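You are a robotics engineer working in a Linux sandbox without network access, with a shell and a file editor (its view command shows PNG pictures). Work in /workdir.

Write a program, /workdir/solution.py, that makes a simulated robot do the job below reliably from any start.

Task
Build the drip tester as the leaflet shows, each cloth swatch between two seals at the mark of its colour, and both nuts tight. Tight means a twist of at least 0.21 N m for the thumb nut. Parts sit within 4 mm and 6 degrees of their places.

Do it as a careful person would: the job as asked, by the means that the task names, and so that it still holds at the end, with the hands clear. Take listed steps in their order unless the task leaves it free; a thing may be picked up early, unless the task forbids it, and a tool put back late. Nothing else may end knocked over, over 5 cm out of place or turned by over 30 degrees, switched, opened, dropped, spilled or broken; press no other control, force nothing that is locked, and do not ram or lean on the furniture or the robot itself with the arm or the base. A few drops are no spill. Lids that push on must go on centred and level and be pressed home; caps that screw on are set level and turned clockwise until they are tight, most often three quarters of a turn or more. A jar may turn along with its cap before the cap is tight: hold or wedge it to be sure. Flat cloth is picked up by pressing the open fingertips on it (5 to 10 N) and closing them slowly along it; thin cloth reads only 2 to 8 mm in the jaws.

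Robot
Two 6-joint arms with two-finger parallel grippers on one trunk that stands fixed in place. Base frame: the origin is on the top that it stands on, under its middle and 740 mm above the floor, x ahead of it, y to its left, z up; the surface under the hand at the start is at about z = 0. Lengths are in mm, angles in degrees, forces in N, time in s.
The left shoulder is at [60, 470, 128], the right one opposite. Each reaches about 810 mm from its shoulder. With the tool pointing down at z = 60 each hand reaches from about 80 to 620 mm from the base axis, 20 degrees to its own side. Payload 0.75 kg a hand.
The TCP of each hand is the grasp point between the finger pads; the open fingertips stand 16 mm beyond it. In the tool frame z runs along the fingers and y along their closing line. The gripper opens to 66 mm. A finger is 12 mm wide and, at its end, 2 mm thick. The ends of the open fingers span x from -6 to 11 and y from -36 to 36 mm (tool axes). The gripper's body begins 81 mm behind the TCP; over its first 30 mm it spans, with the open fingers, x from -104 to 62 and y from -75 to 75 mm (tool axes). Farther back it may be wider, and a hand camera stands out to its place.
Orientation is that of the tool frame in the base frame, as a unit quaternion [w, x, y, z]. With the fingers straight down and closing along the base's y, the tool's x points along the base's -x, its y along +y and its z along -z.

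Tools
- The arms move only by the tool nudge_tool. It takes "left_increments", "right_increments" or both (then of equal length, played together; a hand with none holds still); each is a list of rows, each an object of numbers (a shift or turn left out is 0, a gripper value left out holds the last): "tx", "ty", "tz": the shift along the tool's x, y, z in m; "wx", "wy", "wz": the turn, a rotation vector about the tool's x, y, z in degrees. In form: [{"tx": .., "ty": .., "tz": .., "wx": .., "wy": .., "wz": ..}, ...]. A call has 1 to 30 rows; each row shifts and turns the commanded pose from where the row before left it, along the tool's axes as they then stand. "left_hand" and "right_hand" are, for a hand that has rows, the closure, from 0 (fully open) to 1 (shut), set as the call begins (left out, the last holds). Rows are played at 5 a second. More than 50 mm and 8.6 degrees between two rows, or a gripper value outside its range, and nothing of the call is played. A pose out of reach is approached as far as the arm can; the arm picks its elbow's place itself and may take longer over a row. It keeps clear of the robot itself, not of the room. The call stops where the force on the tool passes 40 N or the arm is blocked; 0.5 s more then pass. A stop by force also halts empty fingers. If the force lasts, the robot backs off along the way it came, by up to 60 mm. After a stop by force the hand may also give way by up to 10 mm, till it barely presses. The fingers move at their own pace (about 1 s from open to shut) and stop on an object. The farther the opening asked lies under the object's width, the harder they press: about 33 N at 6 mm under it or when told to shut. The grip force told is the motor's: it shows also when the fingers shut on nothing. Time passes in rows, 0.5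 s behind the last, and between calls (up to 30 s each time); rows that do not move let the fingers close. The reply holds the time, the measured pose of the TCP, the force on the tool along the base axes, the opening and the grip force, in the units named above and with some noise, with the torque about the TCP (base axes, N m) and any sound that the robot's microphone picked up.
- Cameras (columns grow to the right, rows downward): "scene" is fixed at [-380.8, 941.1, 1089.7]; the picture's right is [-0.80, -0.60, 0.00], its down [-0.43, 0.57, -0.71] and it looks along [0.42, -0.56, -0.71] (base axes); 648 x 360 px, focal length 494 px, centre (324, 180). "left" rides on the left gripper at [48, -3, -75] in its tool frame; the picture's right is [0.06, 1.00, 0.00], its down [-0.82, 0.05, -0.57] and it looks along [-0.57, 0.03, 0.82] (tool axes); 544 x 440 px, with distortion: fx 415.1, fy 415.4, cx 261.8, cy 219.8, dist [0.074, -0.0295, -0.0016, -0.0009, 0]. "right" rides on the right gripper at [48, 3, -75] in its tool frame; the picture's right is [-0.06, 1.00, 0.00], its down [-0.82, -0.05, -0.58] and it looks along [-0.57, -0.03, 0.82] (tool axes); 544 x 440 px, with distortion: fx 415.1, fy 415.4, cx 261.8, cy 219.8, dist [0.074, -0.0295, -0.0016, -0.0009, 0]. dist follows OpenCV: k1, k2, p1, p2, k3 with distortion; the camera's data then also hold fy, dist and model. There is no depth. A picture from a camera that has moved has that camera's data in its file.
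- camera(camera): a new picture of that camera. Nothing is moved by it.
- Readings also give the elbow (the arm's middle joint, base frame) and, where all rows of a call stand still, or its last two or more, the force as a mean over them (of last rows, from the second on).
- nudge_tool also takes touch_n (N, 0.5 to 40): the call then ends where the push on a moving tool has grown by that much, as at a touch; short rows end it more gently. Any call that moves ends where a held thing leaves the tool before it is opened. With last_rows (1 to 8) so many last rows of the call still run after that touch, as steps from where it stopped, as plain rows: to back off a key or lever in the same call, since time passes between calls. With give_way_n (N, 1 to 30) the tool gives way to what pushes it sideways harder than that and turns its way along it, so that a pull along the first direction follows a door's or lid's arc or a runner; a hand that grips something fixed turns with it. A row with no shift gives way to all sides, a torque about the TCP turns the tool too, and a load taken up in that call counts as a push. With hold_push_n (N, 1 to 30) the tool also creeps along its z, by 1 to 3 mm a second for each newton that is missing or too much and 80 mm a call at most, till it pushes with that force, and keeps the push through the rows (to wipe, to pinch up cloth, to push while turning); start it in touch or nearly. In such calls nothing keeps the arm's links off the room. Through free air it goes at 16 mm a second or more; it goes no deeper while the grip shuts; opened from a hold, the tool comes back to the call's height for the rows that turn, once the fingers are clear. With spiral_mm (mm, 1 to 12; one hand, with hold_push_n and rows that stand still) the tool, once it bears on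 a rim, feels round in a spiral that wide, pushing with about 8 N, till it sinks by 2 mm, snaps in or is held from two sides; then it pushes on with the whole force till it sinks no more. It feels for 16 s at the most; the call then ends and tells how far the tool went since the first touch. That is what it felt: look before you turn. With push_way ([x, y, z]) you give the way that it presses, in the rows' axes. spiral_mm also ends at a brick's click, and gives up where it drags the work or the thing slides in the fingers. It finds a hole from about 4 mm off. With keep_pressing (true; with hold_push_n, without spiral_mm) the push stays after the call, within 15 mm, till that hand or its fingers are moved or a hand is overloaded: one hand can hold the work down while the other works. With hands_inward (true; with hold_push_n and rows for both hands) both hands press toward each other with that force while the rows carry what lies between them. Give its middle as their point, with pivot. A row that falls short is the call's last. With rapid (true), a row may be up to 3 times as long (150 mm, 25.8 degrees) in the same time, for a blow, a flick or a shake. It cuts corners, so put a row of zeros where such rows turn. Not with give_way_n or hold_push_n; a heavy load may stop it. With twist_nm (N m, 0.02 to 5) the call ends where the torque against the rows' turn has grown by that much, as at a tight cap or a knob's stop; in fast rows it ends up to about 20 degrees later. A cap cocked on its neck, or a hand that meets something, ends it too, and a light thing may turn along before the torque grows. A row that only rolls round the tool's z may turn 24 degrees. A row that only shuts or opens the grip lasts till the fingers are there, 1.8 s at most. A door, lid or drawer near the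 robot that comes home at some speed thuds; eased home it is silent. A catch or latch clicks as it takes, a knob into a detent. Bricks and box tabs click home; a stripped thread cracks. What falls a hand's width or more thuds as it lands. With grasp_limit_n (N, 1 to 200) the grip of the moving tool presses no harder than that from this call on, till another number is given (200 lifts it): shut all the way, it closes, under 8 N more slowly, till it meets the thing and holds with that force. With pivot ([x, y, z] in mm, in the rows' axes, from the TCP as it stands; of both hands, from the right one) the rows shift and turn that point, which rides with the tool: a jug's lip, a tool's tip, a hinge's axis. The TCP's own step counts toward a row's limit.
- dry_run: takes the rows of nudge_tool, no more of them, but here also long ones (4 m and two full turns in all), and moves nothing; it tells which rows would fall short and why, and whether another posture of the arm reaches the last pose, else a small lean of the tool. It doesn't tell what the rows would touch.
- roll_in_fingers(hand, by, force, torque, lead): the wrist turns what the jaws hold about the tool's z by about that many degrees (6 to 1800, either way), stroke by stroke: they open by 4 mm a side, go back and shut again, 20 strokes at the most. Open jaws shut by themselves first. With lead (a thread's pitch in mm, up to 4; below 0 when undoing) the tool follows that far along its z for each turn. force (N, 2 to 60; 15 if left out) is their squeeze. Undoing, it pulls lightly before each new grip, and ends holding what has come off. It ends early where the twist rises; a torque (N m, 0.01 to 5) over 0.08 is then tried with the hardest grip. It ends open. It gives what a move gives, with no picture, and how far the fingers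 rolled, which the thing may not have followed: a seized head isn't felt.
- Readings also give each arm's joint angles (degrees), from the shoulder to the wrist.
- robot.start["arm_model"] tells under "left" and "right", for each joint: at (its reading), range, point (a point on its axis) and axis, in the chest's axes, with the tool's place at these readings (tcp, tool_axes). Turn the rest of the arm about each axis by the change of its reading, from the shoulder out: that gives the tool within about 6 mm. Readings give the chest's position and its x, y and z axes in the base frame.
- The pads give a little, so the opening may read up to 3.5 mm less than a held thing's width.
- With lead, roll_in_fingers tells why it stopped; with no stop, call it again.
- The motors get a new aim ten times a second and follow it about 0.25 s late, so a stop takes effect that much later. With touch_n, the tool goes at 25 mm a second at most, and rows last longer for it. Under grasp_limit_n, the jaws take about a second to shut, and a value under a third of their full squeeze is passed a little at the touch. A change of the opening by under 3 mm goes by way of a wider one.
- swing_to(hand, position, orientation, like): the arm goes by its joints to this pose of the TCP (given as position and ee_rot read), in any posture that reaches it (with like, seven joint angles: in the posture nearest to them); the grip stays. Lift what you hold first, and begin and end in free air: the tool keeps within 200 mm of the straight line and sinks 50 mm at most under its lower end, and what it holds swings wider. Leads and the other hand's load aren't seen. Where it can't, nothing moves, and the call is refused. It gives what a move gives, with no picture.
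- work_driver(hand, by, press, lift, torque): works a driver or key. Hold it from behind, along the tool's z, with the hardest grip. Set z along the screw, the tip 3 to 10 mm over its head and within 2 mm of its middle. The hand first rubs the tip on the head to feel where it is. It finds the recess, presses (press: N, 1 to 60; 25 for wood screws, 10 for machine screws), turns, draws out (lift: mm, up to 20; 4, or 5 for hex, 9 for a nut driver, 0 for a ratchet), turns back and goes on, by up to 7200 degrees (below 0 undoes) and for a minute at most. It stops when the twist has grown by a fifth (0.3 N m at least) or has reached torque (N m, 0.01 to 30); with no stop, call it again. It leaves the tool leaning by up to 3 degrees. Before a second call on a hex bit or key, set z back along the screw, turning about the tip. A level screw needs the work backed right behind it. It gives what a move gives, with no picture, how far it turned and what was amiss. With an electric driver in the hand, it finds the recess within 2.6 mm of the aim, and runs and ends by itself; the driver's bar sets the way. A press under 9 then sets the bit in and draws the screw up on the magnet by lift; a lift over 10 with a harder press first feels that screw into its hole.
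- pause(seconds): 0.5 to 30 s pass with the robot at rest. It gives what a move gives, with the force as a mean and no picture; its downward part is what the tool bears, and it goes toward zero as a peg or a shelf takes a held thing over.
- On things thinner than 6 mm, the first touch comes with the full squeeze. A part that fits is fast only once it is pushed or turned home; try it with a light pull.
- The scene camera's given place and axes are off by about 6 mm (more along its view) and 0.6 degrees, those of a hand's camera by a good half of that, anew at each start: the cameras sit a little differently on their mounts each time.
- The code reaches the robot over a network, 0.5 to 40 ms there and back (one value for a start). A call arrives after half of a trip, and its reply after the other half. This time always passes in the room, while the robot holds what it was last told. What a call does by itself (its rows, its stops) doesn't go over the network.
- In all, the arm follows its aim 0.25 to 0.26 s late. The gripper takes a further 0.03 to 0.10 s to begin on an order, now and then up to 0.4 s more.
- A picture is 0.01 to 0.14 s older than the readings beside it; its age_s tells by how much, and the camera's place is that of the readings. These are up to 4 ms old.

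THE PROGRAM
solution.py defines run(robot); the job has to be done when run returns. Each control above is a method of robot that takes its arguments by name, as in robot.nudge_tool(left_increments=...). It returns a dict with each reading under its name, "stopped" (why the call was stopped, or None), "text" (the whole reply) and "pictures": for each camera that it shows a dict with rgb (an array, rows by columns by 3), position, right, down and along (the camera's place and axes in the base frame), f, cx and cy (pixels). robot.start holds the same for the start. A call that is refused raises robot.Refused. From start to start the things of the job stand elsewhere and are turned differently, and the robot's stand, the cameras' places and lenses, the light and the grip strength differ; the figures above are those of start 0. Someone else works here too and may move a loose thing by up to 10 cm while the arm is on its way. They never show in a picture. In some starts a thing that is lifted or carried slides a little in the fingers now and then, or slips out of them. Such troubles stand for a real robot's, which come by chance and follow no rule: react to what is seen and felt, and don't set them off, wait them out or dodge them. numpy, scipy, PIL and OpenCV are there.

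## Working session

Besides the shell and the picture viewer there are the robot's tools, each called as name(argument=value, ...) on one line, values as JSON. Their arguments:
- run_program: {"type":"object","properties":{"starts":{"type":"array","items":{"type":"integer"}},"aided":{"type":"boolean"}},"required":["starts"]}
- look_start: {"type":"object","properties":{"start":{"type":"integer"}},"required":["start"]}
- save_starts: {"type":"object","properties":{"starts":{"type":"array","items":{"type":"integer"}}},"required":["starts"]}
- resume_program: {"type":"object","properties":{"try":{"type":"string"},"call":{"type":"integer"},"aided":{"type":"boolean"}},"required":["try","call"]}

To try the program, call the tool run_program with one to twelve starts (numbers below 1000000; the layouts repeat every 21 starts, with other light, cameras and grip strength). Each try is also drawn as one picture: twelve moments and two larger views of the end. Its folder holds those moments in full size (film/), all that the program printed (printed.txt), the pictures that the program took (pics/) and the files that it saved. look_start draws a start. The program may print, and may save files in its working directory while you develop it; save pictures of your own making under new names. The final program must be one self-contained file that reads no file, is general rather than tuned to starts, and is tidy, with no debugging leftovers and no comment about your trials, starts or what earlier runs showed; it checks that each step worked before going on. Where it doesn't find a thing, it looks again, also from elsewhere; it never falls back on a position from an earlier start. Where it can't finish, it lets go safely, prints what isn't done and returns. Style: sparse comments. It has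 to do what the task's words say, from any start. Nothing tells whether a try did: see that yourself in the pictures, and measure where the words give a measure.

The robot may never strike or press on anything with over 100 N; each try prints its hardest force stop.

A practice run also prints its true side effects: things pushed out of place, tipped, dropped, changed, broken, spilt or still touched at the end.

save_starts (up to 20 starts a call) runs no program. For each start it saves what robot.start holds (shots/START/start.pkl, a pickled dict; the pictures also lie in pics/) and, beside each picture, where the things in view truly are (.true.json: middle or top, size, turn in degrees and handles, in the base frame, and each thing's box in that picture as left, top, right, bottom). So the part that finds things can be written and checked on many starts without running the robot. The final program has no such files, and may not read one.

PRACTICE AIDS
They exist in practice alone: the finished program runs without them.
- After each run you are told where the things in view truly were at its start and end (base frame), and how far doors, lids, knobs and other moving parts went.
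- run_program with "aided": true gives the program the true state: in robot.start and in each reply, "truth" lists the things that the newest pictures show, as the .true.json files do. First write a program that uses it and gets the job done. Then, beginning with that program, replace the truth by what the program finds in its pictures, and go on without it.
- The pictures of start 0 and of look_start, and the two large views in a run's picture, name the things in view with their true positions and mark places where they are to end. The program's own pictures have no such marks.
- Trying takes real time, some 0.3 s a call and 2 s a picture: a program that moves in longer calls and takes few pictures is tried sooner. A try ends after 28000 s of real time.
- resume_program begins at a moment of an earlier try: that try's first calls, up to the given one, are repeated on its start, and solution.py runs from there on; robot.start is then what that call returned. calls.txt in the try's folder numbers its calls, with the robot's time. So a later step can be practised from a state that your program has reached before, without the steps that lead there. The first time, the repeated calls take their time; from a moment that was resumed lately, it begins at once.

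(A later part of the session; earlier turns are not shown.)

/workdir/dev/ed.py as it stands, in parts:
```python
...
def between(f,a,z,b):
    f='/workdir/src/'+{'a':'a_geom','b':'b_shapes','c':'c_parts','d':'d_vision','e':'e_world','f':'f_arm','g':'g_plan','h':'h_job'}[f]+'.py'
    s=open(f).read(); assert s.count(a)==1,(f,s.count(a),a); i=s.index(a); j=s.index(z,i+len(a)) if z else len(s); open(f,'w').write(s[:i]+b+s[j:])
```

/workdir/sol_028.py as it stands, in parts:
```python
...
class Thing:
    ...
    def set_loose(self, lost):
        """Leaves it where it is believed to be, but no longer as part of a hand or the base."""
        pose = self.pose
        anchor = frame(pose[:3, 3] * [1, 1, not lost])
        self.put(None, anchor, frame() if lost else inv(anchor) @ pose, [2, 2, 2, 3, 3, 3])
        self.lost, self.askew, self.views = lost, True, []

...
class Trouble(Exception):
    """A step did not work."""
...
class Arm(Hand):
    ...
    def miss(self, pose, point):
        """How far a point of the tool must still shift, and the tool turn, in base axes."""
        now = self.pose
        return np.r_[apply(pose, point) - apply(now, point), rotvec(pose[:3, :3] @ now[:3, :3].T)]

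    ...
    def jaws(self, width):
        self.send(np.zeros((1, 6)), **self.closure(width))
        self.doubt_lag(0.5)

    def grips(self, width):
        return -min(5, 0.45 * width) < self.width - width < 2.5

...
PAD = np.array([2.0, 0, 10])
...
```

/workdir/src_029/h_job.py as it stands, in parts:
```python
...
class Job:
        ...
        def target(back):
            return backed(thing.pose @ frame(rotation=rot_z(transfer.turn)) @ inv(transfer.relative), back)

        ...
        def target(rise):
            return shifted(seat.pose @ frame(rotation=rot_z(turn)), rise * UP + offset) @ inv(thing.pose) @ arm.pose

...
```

```bash
cd /workdir/dev; python - <<'E'
from ed import *
between('h','''        if norm(arm.miss(target(0), PAD)[:3]) > 6:
''','''        self.world.failed.pop()''','''        reached, relative = norm(arm.miss(target(0), PAD)[:3]) < 6, inv(arm.pose) @ thing.pose
        if reached:
            arm.jaws(0)
        if not (reached and arm.grips(transfer.width)):
            thing.set_loose(lost=True)
            raise Trouble(f"the fingers missed the {kind.name}")
''')
E
sed -n '/    def pick/,/    def place/p' ../src/h_job.py; cd ..; cp -r src src_031; echo '{"limit":3600,"troubles":14,"drops":{"all":0.12,"yoke":0.3,"white plate":0.3,"teal plate":0.3},"each":1,"seed":7}' > dev/cfg.json; cp dev/wrapper.py solution.py
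```

```text
    def pick(self, thing, transfer):
        arm, kind, thing.views = transfer.arm, thing.kind, []
        clear = overlap(kind, transfer.relative)

        def target(back):
            return backed(thing.pose @ frame(rotation=rot_z(transfer.turn)) @ inv(transfer.relative), back)

        planned = target(0)
        self.world.failed.append(planned)
        for move, back in ((lambda pose: self.travel(arm, pose, opening_for(transfer.width)), HOVER), (arm.straight, 8)):
            move(target(clear + back))
            self.look(arm)
            if thing.lost or norm(step_between(planned, target(0)) / np.repeat([18, 12], 3)) > 1:
                raise Trouble(f"the {kind.name} is not where it was")
        arm.straight(target(clear + 2), stride=5)
        arm.settle(target(clear + 2), PAD, [1.8, 1.8, 4, 2, 2, 2])
        arm.straight(target(0), stride=8)
        arm.settle(target(0), PAD, [2, 2, 1.5, 2, 2, 2], tries=2)
        reached, relative = norm(arm.miss(target(0), PAD)[:3]) < 6, inv(arm.pose) @ thing.pose
        if reached:
            arm.jaws(0)
        if not (reached and arm.grips(transfer.width)):
            thing.set_loose(lost=True)
            raise Trouble(f"the fingers missed the {kind.name}")
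        self.world.failed.pop()
        relative[1, 3] -= apply(relative @ inv(transfer.relative), PAD)[1]
        thing.put(arm, frame(PAD), frame(-PAD) @ relative, np.multiply([1, 0.3, 1, 1, 2, 1], 1 + thing.askew))
        arm.held, arm.span = thing, transfer.width
        for pose in Room(self.world).way_out(arm):
            arm.straight(pose)

    def place(self, arm, seat):
```

run_program(starts=[133,134,135,136,137,138,139,140,141,142])

```text
start 133: the program ran to its end; ended at 501 s after 338 calls; force stops 1, the hardest at 48 N; side effects: dt lower is still touched; picture: runs/031_start133/film.png
truly, at the start (base frame, mm): drip tester base middle [256.0, 151.0, 63.0], turned -89.0 degrees; white lower plate middle [380.0, 298.0, 17.0], turned -85.0 degrees; teal upper plate middle [368.0, 0.0, 14.0], turned -90.0 degrees; tube yoke middle [334.0, -204.0, 9.0], turned -59.0 degrees; drip cup middle [175.0, 363.0, 18.0], turned -46.0 degrees; spacer sleeve middle [408.0, 614.0, 25.0], turned 14.0 degrees; rubber seal middle [264.0, 339.0, 4.0], turned -111.0 degrees; blue swatch hoop middle [474.0, -148.0, 4.0], turned 108.0 degrees; water tube middle [436.0, -86.0, 60.0], turned -15.0 degrees; funnel middle [438.0, 546.0, 17.0], turned 107.0 degrees; spacer sleeve middle [486.0, 428.0, 25.0], turned -163.0 degrees; rubber seal middle [282.0, 412.0, 4.0], turned -93.0 degrees; rubber seal middle [293.0, 586.0, 4.0], turned 103.0 degrees; orange swatch hoop middle [143.0, 176.0, 4.0], turned 79.0 degrees; water tube middle [162.0, -276.0, 60.0], turned 71.0 degrees; funnel middle [245.0, 660.0, 28.0], turned 142.0 degrees
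truly, at the end (base frame, mm): drip tester base middle [199.0, 139.0, 63.0], turned -60.0 degrees; white lower plate middle [354.0, 45.0, 151.0], turned 95.0 degrees; teal upper plate middle [370.0, 0.0, 14.0], turned -91.0 degrees; tube yoke middle [334.0, -204.0, 9.0], turned -59.0 degrees; drip cup middle [219.0, 105.0, 32.0], turned -31.0 degrees; spacer sleeve middle [252.0, 47.0, 39.0], turned -53.0 degrees; rubber seal middle [240.0, 522.0, 4.0], turned -90.0 degrees; blue swatch hoop middle [474.0, -148.0, 4.0], turned 108.0 degrees; water tube middle [436.0, -86.0, 60.0], turned -15.0 degrees; funnel middle [438.0, 546.0, 17.0], turned 107.0 degrees; drip cup middle [179.0, 173.0, 32.0], turned -50.0 degrees; spacer sleeve middle [146.0, 231.0, 39.0], turned -173.0 degrees; rubber seal middle [282.0, 412.0, 4.0], turned -93.0 degrees; rubber seal middle [293.0, 586.0, 4.0], turned 103.0 degrees; orange swatch hoop middle [100.0, 151.0, 4.0], turned 67.0 degrees; water tube middle [162.0, -276.0, 60.0], turned 71.0 degrees
real 1135 troubles 16 drops 1 open ['white plate', 'seal']

start 134: the program ran to its end; ended at 987 s after 708 calls; force stops 1, the hardest at 47 N; side effects: none; picture: runs/031_start134/film.png
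truly, at the start (base frame, mm): drip tester base middle [275.0, 108.0, 63.0], turned -97.0 degrees; white lower plate middle [405.0, 191.0, 17.0], turned -90.0 degrees; teal upper plate middle [401.0, -74.0, 14.0], turned -95.0 degrees; tube yoke middle [535.0, -326.0, 9.0], turned 101.0 degrees; drip cup middle [48.0, 127.0, 18.0], turned -138.0 degrees; spacer sleeve middle [582.0, 535.0, 25.0], turned -51.0 degrees; rubber seal middle [330.0, 285.0, 4.0], turned -90.0 degrees; rubber seal middle [291.0, 438.0, 4.0], turned -91.0 degrees; blue swatch hoop middle [402.0, -253.0, 4.0], turned 32.0 degrees; water tube middle [240.0, -234.0, 60.0], turned 98.0 degrees; funnel middle [250.0, 359.0, 28.0], turned -10.0 degrees; drip cup middle [85.0, 315.0, 18.0], turned 13.0 degrees; spacer sleeve middle [318.0, 510.0, 25.0], turned 68.0 degrees; rubber seal middle [354.0, 380.0, 4.0], turned -85.0 degrees; rubber seal middle [342.0, 606.0, 4.0], turned -30.0 degrees; orange swatch hoop middle [222.0, -393.0, 4.0], turned -40.0 degrees
truly, at the end (base frame, mm): drip tester base middle [274.0, 109.0, 63.0], turned -96.0 degrees; white lower plate middle [275.0, 108.0, 81.0], turned -96.0 degrees; teal upper plate middle [274.0, 109.0, 112.0], turned -96.0 degrees; tube yoke middle [274.0, 109.0, 227.0], turned 84.0 degrees; water tube middle [270.0, 69.0, 168.0], turned 109.0 degrees; funnel middle [270.0, 69.0, 247.0], turned -50.0 degrees; orange swatch hoop middle [270.0, 68.0, 86.0], turned -2.0 degrees; water tube middle [279.0, 148.0, 168.0], turned -60.0 degrees; funnel middle [278.0, 149.0, 247.0], turned 11.0 degrees; thumb nut middle [286.0, 214.0, 116.0], turned -17.0 degrees; thumb nut middle [263.0, 3.0, 116.0], turned -138.0 degrees; funnel block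 middle [418.0, 455.0, 13.0], turned -90.0 degrees
real 2284 troubles 3 drops 1 open []

start 135: the program ran to its end; ended at 862 s after 624 calls; force stops 0; side effects: none; picture: runs/031_start135/film.png
truly, at the start (base frame, mm): drip tester base middle [211.0, -88.0, 63.0], turned -105.0 degrees; white lower plate middle [429.0, 41.0, 17.0], turned -91.0 degrees; teal upper plate middle [428.0, -235.0, 14.0], turned -87.0 degrees; tube yoke middle [524.0, -447.0, 9.0], turned 44.0 degrees; drip cup middle [241.0, 114.0, 18.0], turned -70.0 degrees; spacer sleeve middle [276.0, 221.0, 25.0], turned -23.0 degrees; rubber seal middle [342.0, 4.0, 4.0], turned 95.0 degrees; rubber seal middle [341.0, 237.0, 4.0], turned -116.0 degrees; blue swatch hoop middle [79.0, -290.0, 4.0], turned -56.0 degrees; water tube middle [269.0, -566.0, 60.0], turned 120.0 degrees; funnel middle [136.0, 218.0, 28.0], turned -47.0 degrees; drip cup middle [432.0, 399.0, 18.0], turned 113.0 degrees; spacer sleeve middle [143.0, 136.0, 25.0], turned -108.0 degrees; rubber seal middle [338.0, 100.0, 4.0], turned -91.0 degrees; rubber seal middle [193.0, 351.0, 4.0], turned 152.0 degrees; orange swatch hoop middle [273.0, -288.0, 4.0], turned -68.0 degrees
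truly, at the end (base frame, mm): drip tester base middle [211.0, -89.0, 63.0], turned -105.0 degrees; white lower plate middle [211.0, -88.0, 81.0], turned -104.0 degrees; teal upper plate middle [211.0, -88.0, 112.0], turned -104.0 degrees; tube yoke middle [211.0, -89.0, 227.0], turned 75.0 degrees; drip cup middle [201.0, -128.0, 32.0], turned -98.0 degrees; spacer sleeve middle [184.0, -191.0, 39.0], turned 53.0 degrees; water tube middle [201.0, -127.0, 168.0], turned -150.0 degrees; funnel middle [201.0, -128.0, 247.0], turned -65.0 degrees; water tube middle [221.0, -49.0, 168.0], turned -128.0 degrees; funnel middle [222.0, -51.0, 247.0], turned 90.0 degrees; thumb nut middle [185.0, -191.0, 116.0], turned 116.0 degrees; thumb nut middle [238.0, 14.0, 116.0], turned -19.0 degrees; funnel block middle [418.0, 255.0, 13.0], turned -90.0 degrees
real 2089 troubles 3 drops 1 open []

start 136: the program ran to its end; ended at 1053 s after 1762 calls; force stops 0; side effects: none; picture: runs/031_start136/film.png
truly, at the start (base frame, mm): drip tester base middle [220.0, 30.0, 63.0], turned 93.0 degrees; white lower plate middle [405.0, 202.0, 17.0], turned -88.0 degrees; teal upper plate middle [375.0, -104.0, 14.0], turned 103.0 degrees; tube yoke middle [406.0, -313.0, 9.0], turned -114.0 degrees; drip cup middle [490.0, 542.0, 18.0], turned 155.0 degrees; spacer sleeve middle [344.0, 530.0, 25.0], turned 90.0 degrees; rubber seal middle [296.0, 207.0, 4.0], turned -82.0 degrees; rubber seal middle [290.0, 382.0, 4.0], turned -94.0 degrees; blue swatch hoop middle [207.0, -353.0, 4.0], turned -2.0 degrees; water tube middle [192.0, -428.0, 60.0], turned -122.0 degrees; funnel middle [119.0, 316.0, 28.0], turned 140.0 degrees; drip cup middle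 [96.0, 187.0, 18.0], turned 87.0 degrees; spacer sleeve middle [581.0, 477.0, 25.0], turned -115.0 degrees; rubber seal middle [208.0, 316.0, 4.0], turned 105.0 degrees; rubber seal middle [240.0, 475.0, 4.0], turned -113.0 degrees; orange swatch hoop middle [109.0, -193.0, 4.0], turned -22.0 degrees
truly, at the end (base frame, mm): drip tester base middle [220.0, 31.0, 63.0], turned 94.0 degrees; white lower plate middle [221.0, 30.0, 81.0], turned -86.0 degrees; teal upper plate middle [220.0, 31.0, 112.0], turned 93.0 degrees; tube yoke middle [220.0, 31.0, 227.0], turned -86.0 degrees; water tube middle [217.0, 71.0, 168.0], turned 47.0 degrees; funnel middle [218.0, 70.0, 247.0], turned 69.0 degrees; water tube middle [222.0, -9.0, 168.0], turned 63.0 degrees; funnel middle [222.0, -9.0, 247.0], turned -60.0 degrees; thumb nut middle [213.0, 137.0, 116.0], turned -133.0 degrees; thumb nut middle [226.0, -75.0, 116.0], turned 122.0 degrees; funnel block middle [418.0, 405.0, 13.0], turned -90.0 degrees; leaflet middle [579.0, 161.0, 133.0], turned -95.0 degrees
real 2517 troubles 6 drops 3 open []

start 137: the program ran to its end; ended at 1005 s after 1942 calls; force stops 0; side effects: none; picture: runs/031_start137/film.png
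truly, at the start (base frame, mm): drip tester base middle [293.0, -10.0, 63.0], turned -90.0 degrees; white lower plate middle [421.0, 17.0, 17.0], turned 102.0 degrees; teal upper plate middle [367.0, -225.0, 14.0], turned 180.0 degrees; tube yoke middle [420.0, -486.0, 9.0], turned -45.0 degrees; drip cup middle [76.0, 134.0, 18.0], turned 123.0 degrees; spacer sleeve middle [442.0, 487.0, 25.0], turned -139.0 degrees; rubber seal middle [265.0, 190.0, 4.0], turned -100.0 degrees; rubber seal middle [340.0, 347.0, 4.0], turned -4.0 degrees; blue swatch hoop middle [521.0, -308.0, 4.0], turned -35.0 degrees; water tube middle [227.0, -388.0, 60.0], turned 23.0 degrees; funnel middle [166.0, 166.0, 28.0], turned 43.0 degrees; drip cup middle [152.0, -28.0, 18.0], turned 69.0 degrees; spacer sleeve middle [258.0, 467.0, 25.0], turned 34.0 degrees; rubber seal middle [345.0, 248.0, 4.0], turned -76.0 degrees; rubber seal middle [345.0, 446.0, 4.0], turned -117.0 degrees; orange swatch hoop middle [165.0, -240.0, 4.0], turned 6.0 degrees
truly, at the end (base frame, mm): drip tester base middle [293.0, -10.0, 63.0], turned -90.0 degrees; white lower plate middle [294.0, -10.0, 81.0], turned 90.0 degrees; teal upper plate middle [293.0, -10.0, 112.0], turned -90.0 degrees; tube yoke middle [293.0, -9.0, 227.0], turned 90.0 degrees; water tube middle [292.0, 30.0, 168.0], turned 52.0 degrees; funnel middle [293.0, 31.0, 247.0], turned 51.0 degrees; water tube middle [293.0, -50.0, 168.0], turned -28.0 degrees; funnel middle [293.0, -49.0, 247.0], turned 106.0 degrees; thumb nut middle [293.0, -116.0, 116.0], turned 116.0 degrees; thumb nut middle [293.0, 96.0, 116.0], turned 156.0 degrees; funnel block middle [418.0, 355.0, 13.0], turned -90.0 degrees
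real 2464 troubles 3 drops 3 open []

start 138: the program ran to its end; ended at 1305 s after 1022 calls; force stops 0; side effects: none; picture: runs/031_start138/film.png
truly, at the start (base frame, mm): drip tester base middle [191.0, -119.0, 63.0], turned 113.0 degrees; white lower plate middle [112.0, 167.0, 17.0], turned -97.0 degrees; teal upper plate middle [400.0, -232.0, 14.0], turned -92.0 degrees; tube yoke middle [476.0, -525.0, 9.0], turned -111.0 degrees; drip cup middle [451.0, 134.0, 18.0], turned 71.0 degrees; spacer sleeve middle [439.0, 68.0, 25.0], turned -54.0 degrees; rubber seal middle [362.0, 87.0, 4.0], turned -96.0 degrees; rubber seal middle [284.0, 280.0, 4.0], turned -106.0 degrees; blue swatch hoop middle [167.0, -579.0, 4.0], turned -133.0 degrees; water tube middle [192.0, -363.0, 60.0], turned -64.0 degrees; funnel middle [305.0, 237.0, 28.0], turned 57.0 degrees; drip cup middle [366.0, -13.0, 18.0], turned 83.0 degrees; spacer sleeve middle [208.0, 282.0, 25.0], turned -95.0 degrees; rubber seal middle [217.0, 124.0, 4.0], turned -100.0 degrees; rubber seal middle [391.0, 401.0, 4.0], turned 59.0 degrees; orange swatch hoop middle [275.0, -475.0, 4.0], turned 29.0 degrees
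truly, at the end (base frame, mm): drip tester base middle [190.0, -119.0, 63.0], turned 113.0 degrees; white lower plate middle [191.0, -119.0, 81.0], turned -67.0 degrees; teal upper plate middle [191.0, -119.0, 112.0], turned 113.0 degrees; tube yoke middle [191.0, -119.0, 227.0], turned -67.0 degrees; funnel middle [174.0, -82.0, 247.0], turned -101.0 degrees; water tube middle [176.0, -82.0, 168.0], turned -124.0 degrees; funnel middle [207.0, -156.0, 247.0], turned 105.0 degrees; thumb nut middle [149.0, -22.0, 116.0], turned 150.0 degrees; funnel block middle [418.0, 255.0, 13.0], turned -90.0 degrees
real 2613 troubles 7 drops 3 open []

start 139: the program ran to its end; ended at 979 s after 846 calls; force stops 0; side effects: none; picture: runs/031_start139/film.png
truly, at the start (base frame, mm): drip tester base middle [301.0, 53.0, 63.0], turned -91.0 degrees; white lower plate middle [442.0, 232.0, 17.0], turned 87.0 degrees; teal upper plate middle [458.0, -37.0, 14.0], turned -85.0 degrees; tube yoke middle [513.0, -280.0, 9.0], turned 35.0 degrees; drip cup middle [164.0, 107.0, 18.0], turned 116.0 degrees; spacer sleeve middle [471.0, 593.0, 25.0], turned 52.0 degrees; rubber seal middle [251.0, 245.0, 4.0], turned -94.0 degrees; rubber seal middle [232.0, 444.0, 4.0], turned -98.0 degrees; blue swatch hoop middle [402.0, -234.0, 4.0], turned -127.0 degrees; water tube middle [191.0, 30.0, 60.0], turned -142.0 degrees; funnel middle [247.0, 345.0, 28.0], turned -164.0 degrees; drip cup middle [132.0, 335.0, 18.0], turned -163.0 degrees; spacer sleeve middle [321.0, 232.0, 25.0], turned 81.0 degrees; rubber seal middle [244.0, 345.0, 4.0], turned -90.0 degrees; rubber seal middle [233.0, 532.0, 4.0], turned -96.0 degrees; orange swatch hoop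 middle [83.0, -97.0, 4.0], turned 160.0 degrees
truly, at the end (base frame, mm): drip tester base middle [300.0, 53.0, 63.0], turned -91.0 degrees; white lower plate middle [300.0, 53.0, 81.0], turned 89.0 degrees; teal upper plate middle [300.0, 54.0, 112.0], turned -91.0 degrees; tube yoke middle [300.0, 53.0, 227.0], turned 89.0 degrees; water tube middle [300.0, 94.0, 168.0], turned -128.0 degrees; funnel middle [301.0, 92.0, 247.0], turned 148.0 degrees; water tube middle [299.0, 13.0, 168.0], turned -34.0 degrees; funnel middle [299.0, 14.0, 247.0], turned 54.0 degrees; thumb nut middle [299.0, -53.0, 116.0], turned 96.0 degrees; thumb nut middle [301.0, 159.0, 116.0], turned -145.0 degrees; funnel block middle [419.0, 455.0, 13.0], turned -91.0 degrees
real 2289 troubles 1 drops 1 open []

start 140: the program ran to its end; ended at 1073 s after 1406 calls; force stops 0; side effects: none; picture: runs/031_start140/film.png
truly, at the start (base frame, mm): drip tester base middle [283.0, -11.0, 63.0], turned -80.0 degrees; white lower plate middle [418.0, 130.0, 17.0], turned -90.0 degrees; teal upper plate middle [415.0, -146.0, 14.0], turned -87.0 degrees; tube yoke middle [371.0, -368.0, 9.0], turned -113.0 degrees; drip cup middle [56.0, 280.0, 18.0], turned 165.0 degrees; spacer sleeve middle [266.0, 410.0, 25.0], turned -24.0 degrees; rubber seal middle [244.0, 187.0, 4.0], turned -122.0 degrees; rubber seal middle [225.0, 265.0, 4.0], turned -81.0 degrees; blue swatch hoop middle [249.0, -372.0, 4.0], turned -124.0 degrees; water tube middle [128.0, -3.0, 60.0], turned -70.0 degrees; funnel middle [536.0, 230.0, 28.0], turned 156.0 degrees; drip cup middle [192.0, 469.0, 18.0], turned -138.0 degrees; spacer sleeve middle [265.0, 356.0, 25.0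], turned -19.0 degrees; rubber seal middle [338.0, 299.0, 4.0], turned 50.0 degrees; rubber seal middle [351.0, 407.0, 4.0], turned -95.0 degrees; orange swatch hoop middle [122.0, -326.0, 4.0], turned 42.0 degrees
truly, at the end (base frame, mm): drip tester base middle [283.0, -11.0, 63.0], turned -80.0 degrees; white lower plate middle [282.0, -11.0, 81.0], turned -80.0 degrees; teal upper plate middle [283.0, -10.0, 112.0], turned -80.0 degrees; tube yoke middle [282.0, -10.0, 227.0], turned -80.0 degrees; water tube middle [289.0, -49.0, 168.0], turned -106.0 degrees; funnel middle [290.0, -48.0, 247.0], turned -159.0 degrees; water tube middle [276.0, 29.0, 168.0], turned -67.0 degrees; funnel middle [276.0, 29.0, 247.0], turned 8.0 degrees; thumb nut middle [265.0, 93.0, 116.0], turned 76.0 degrees; thumb nut middle [301.0, -116.0, 116.0], turned -59.0 degrees; funnel block middle [418.0, 355.0, 13.0], turned -90.0 degrees
real 2462 troubles 6 drops 5 open []

start 141: the program ran to its end; ended at 1623 s after 2177 calls; force stops 0; side effects: none; picture: runs/031_start141/film.png
truly, at the start (base frame, mm): drip tester base middle [303.0, -78.0, 63.0], turned -90.0 degrees; white lower plate middle [453.0, 70.0, 17.0], turned -86.0 degrees; teal upper plate middle [469.0, -263.0, 14.0], turned 92.0 degrees; tube yoke middle [361.0, -517.0, 9.0], turned 103.0 degrees; drip cup middle [62.0, 267.0, 18.0], turned 43.0 degrees; spacer sleeve middle [196.0, 109.0, 25.0], turned 171.0 degrees; rubber seal middle [264.0, 144.0, 4.0], turned -83.0 degrees; rubber seal middle [257.0, 242.0, 4.0], turned -82.0 degrees; blue swatch hoop middle [241.0, -323.0, 4.0], turned -16.0 degrees; water tube middle [305.0, -307.0, 60.0], turned 6.0 degrees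; funnel middle [269.0, 364.0, 28.0], turned -128.0 degrees; drip cup middle [166.0, -31.0, 18.0], turned 119.0 degrees; spacer sleeve middle [496.0, 363.0, 25.0], turned 48.0 degrees; rubber seal middle [375.0, 176.0, 4.0], turned -86.0 degrees; rubber seal middle [397.0, 417.0, 4.0], turned 55.0 degrees; orange swatch hoop middle [97.0, -313.0, 4.0], turned 119.0 degrees
truly, at the end (base frame, mm): drip tester base middle [303.0, -78.0, 63.0], turned -91.0 degrees; white lower plate middle [303.0, -79.0, 81.0], turned -91.0 degrees; teal upper plate middle [303.0, -79.0, 112.0], turned 89.0 degrees; tube yoke middle [361.0, -517.0, 9.0], turned 103.0 degrees; water tube middle [699.0, -389.0, 15.0], turned -24.0 degrees; funnel middle [269.0, 364.0, 28.0], turned -128.0 degrees; water tube middle [302.0, -119.0, 168.0], turned 120.0 degrees; funnel middle [41.0, 157.0, 28.0], turned -138.0 degrees; thumb nut middle [304.0, 28.0, 116.0], turned -41.0 degrees; thumb nut middle [302.0, -184.0, 116.0], turned 160.0 degrees; funnel block middle [418.0, 305.0, 13.0], turned -90.0 degrees
defeat no tube is to be found
real 3231 troubles 9 drops 6 open ['tube', 'yoke']

start 142: the program ran to its end; ended at 877 s after 678 calls; force stops 0; side effects: none; picture: runs/031_start142/film.png
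truly, at the start (base frame, mm): drip tester base middle [283.0, 5.0, 63.0], turned -90.0 degrees; white lower plate middle [418.0, 130.0, 17.0], turned -90.0 degrees; teal upper plate middle [423.0, -171.0, 14.0], turned -96.0 degrees; tube yoke middle [297.0, -409.0, 9.0], turned -162.0 degrees; drip cup middle [150.0, 3.0, 18.0], turned -94.0 degrees; spacer sleeve middle [122.0, 198.0, 25.0], turned -130.0 degrees; rubber seal middle [338.0, 198.0, 4.0], turned -95.0 degrees; rubber seal middle [255.0, 254.0, 4.0], turned -118.0 degrees; blue swatch hoop middle [82.0, -276.0, 4.0], turned -167.0 degrees; water tube middle [316.0, -172.0, 60.0], turned -180.0 degrees; funnel middle [429.0, 458.0, 28.0], turned 96.0 degrees; drip cup middle [205.0, 328.0, 18.0], turned 27.0 degrees; spacer sleeve middle [265.0, 427.0, 25.0], turned -22.0 degrees; rubber seal middle [326.0, 301.0, 4.0], turned -101.0 degrees; rubber seal middle [265.0, 508.0, 4.0], turned -171.0 degrees; orange swatch hoop middle [141.0, -182.0, 4.0], turned 141.0 degrees
truly, at the end (base frame, mm): drip tester base middle [283.0, 5.0, 63.0], turned -90.0 degrees; white lower plate middle [284.0, 5.0, 81.0], turned -90.0 degrees; teal upper plate middle [283.0, 4.0, 112.0], turned -90.0 degrees; tube yoke middle [282.0, 4.0, 227.0], turned -90.0 degrees; water tube middle [283.0, 44.0, 168.0], turned -165.0 degrees; funnel middle [283.0, -37.0, 247.0], turned -4.0 degrees; water tube middle [283.0, -36.0, 168.0], turned 105.0 degrees; funnel middle [282.0, 44.0, 247.0], turned -73.0 degrees; thumb nut middle [284.0, 111.0, 116.0], turned -171.0 degrees; thumb nut middle [283.0, -101.0, 116.0], turned 60.0 degrees; funnel block middle [418.0, 355.0, 13.0], turned -90.0 degrees
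real 2046 troubles 1 drops 1 open []
```

```bash
cd /workdir; grep -E "MOVE|TROUBLE|DROP|FOUND|DEFEAT|CRASH|END" runs/031_start133/trace.txt | cut -c1-150 | head -70; ls runs/031_start133 | head -20
```

```text
  38 MOVE t=50 real=106 sleeve [492. 428.   0.] tip 0 left cost 0.6 tilt 10 turn 0  -> base [-106.6    0.    13.4]
  57 MOVE t=94 real=172 sleeve [415. 615.   0.] tip 0 left cost 0.7 tilt 10 turn 30  -> base [106.6   0.   13.4]
  81 MOVE t=124 real=234 cup [180. 364.   0.] tip 0 left cost 0.0 tilt 10 turn 315  -> base [40.   0.  14.4]
 100 MOVE t=150 real=284 cup [130. 617.   0.] tip 0 left cost 0.8 tilt 10 turn 60  -> base [-40.    0.   14.4]
 118 MOVE t=178 real=333 white plate [384. 298.   0.] tip 0 left cost 0.4 tilt 10 turn 180  -> base [ 0.   0.  63.4]
 129 DROP white plate 7 9 [257. 152. 153.]
 129 TROUBLE the white plate slipped out of the fingers
 133   FOUND white plate [(array([340., 176.,  28.]), 'tip 3', '0.77', 1)]
 135   FOUND white plate [(array([338., 176.,  28.]), 'tip 18', '0.92', 2)]
 137   FOUND white plate [(array([339., 176.,  28.]), 'tip 21', '0.88', 3)]
 153 MOVE t=211 real=402 white plate [339. 176.  28.] tip 20 left cost 12.6 tilt 10 turn 180  -> table [ 60. 200.   0.]
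 172 TROUBLE the left arm was stopped: stopped in row 3 (left hand): the force on the tool passed its limit at 48 N (the readings are from after the s
 173 TROUBLE no way to set the white plate down
 180 TROUBLE the base is not where it was
 184   FOUND base [(array([259., 151.,   0.]), 'tip 0', '0.92', 0)]
 184 TROUBLE no way to set the white plate down
 191 TROUBLE the base is not where it was
 194   FOUND base [(array([259., 151.,   0.]), 'tip 0', '0.94', 0)]
 194 TROUBLE no way to set the white plate down
 201 TROUBLE the base is not where it was
 204   FOUND base [(array([259., 151.,   0.]), 'tip 0', '0.92', 0)]
 204   FOUND nut [(array([152.,  25.,  16.]), 'tip 180', '1.00', 1)]
 204 TROUBLE no way to set the white plate down
 214 TROUBLE the base is not where it was
 218   FOUND base [(array([259., 151.,   0.]), 'tip 0', '0.94', 0)]
 218 TROUBLE no way to set the white plate down
 237   FOUND yoke [(array([ 335., -205.,    0.]), 'tip 0', '0.85', 0)]
 239 TROUBLE the white plate does not sit in its place
 244   FOUND white plate [(array([265., 151.,  64.]), 'tip 0', '0.59', 1)]
 246   FOUND white plate [(array([259., 151.,  90.]), 'tip 1', '0.80', 2)]
 249   FOUND white plate [(array([259., 151.,  89.]), 'tip 1', '0.75', 3)]
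 249   FOUND nut []
 249 MOVE t=369 real=797 white plate [259. 151.  90.] tip 1 left cost 0.4 tilt 10 turn 180  -> base [ 0.   0.  63.4]
 263 TROUBLE the base is not where it was
 266   FOUND base [(array([278., 146.,   0.]), 'tip 0', '0.90', 0)]
 281 TROUBLE the white plate slipped out of the fingers
 290   FOUND white plate [(array([255., 158., 107.]), 'tip 2', '0.63', 1)]
 298   FOUND base [(array([267., 150.,   0.]), 'tip 0', '0.83', 0)]
 298   FOUND white plate [(array([281., 146.,  66.]), 'tip 3', '0.67', 2)]
 301   FOUND white plate [(array([277., 147.,  71.]), 'tip 7', '0.69', 3)]
 305 MOVE t=453 real=1017 white plate [275. 148.  76.] tip 6 left cost 1.2 tilt 10 turn 0  -> base [ 0.   0.  63.4]
 307 TROUBLE the white plate is not where it was
 312   FOUND white plate [(array([270., 154.,  64.]), 'tip 1', '0.62', 1)]
 319   FOUND white plate [(array([266., 151.,  90.]), 'tip 0', '0.66', 1)]
 322   FOUND white plate [(array([266., 152.,  90.]), 'tip 0', '0.67', 2)]
 324   FOUND white plate [(array([267., 153.,  92.]), 'tip 0', '0.79', 3)]
 324 MOVE t=477 real=1068 white plate [267. 152.  92.] tip 0 left cost 2.4 tilt 0 turn 180  -> base [ 0.   0.  63.4]
 338 TROUBLE the base is not where it was
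 338 END t=501 real=1135
calls.txt
ck
film
film.png
log.pkl
ov
pics
printed.txt
solution.py
trace.txt
```

```bash
cd /workdir; wc -l src/*.py; cat dev/cfg.json
```

```text
   172 src/a_geom.py
   163 src/b_shapes.py
   152 src/c_parts.py
   373 src/d_vision.py
   424 src/e_world.py
   187 src/f_arm.py
   276 src/g_plan.py
   604 src/h_job.py
  2351 total
{"limit":3600,"troubles":14,"drops":{"all":0.12,"yoke":0.3,"white plate":0.3,"teal plate":0.3},"each":1,"seed":7}
```

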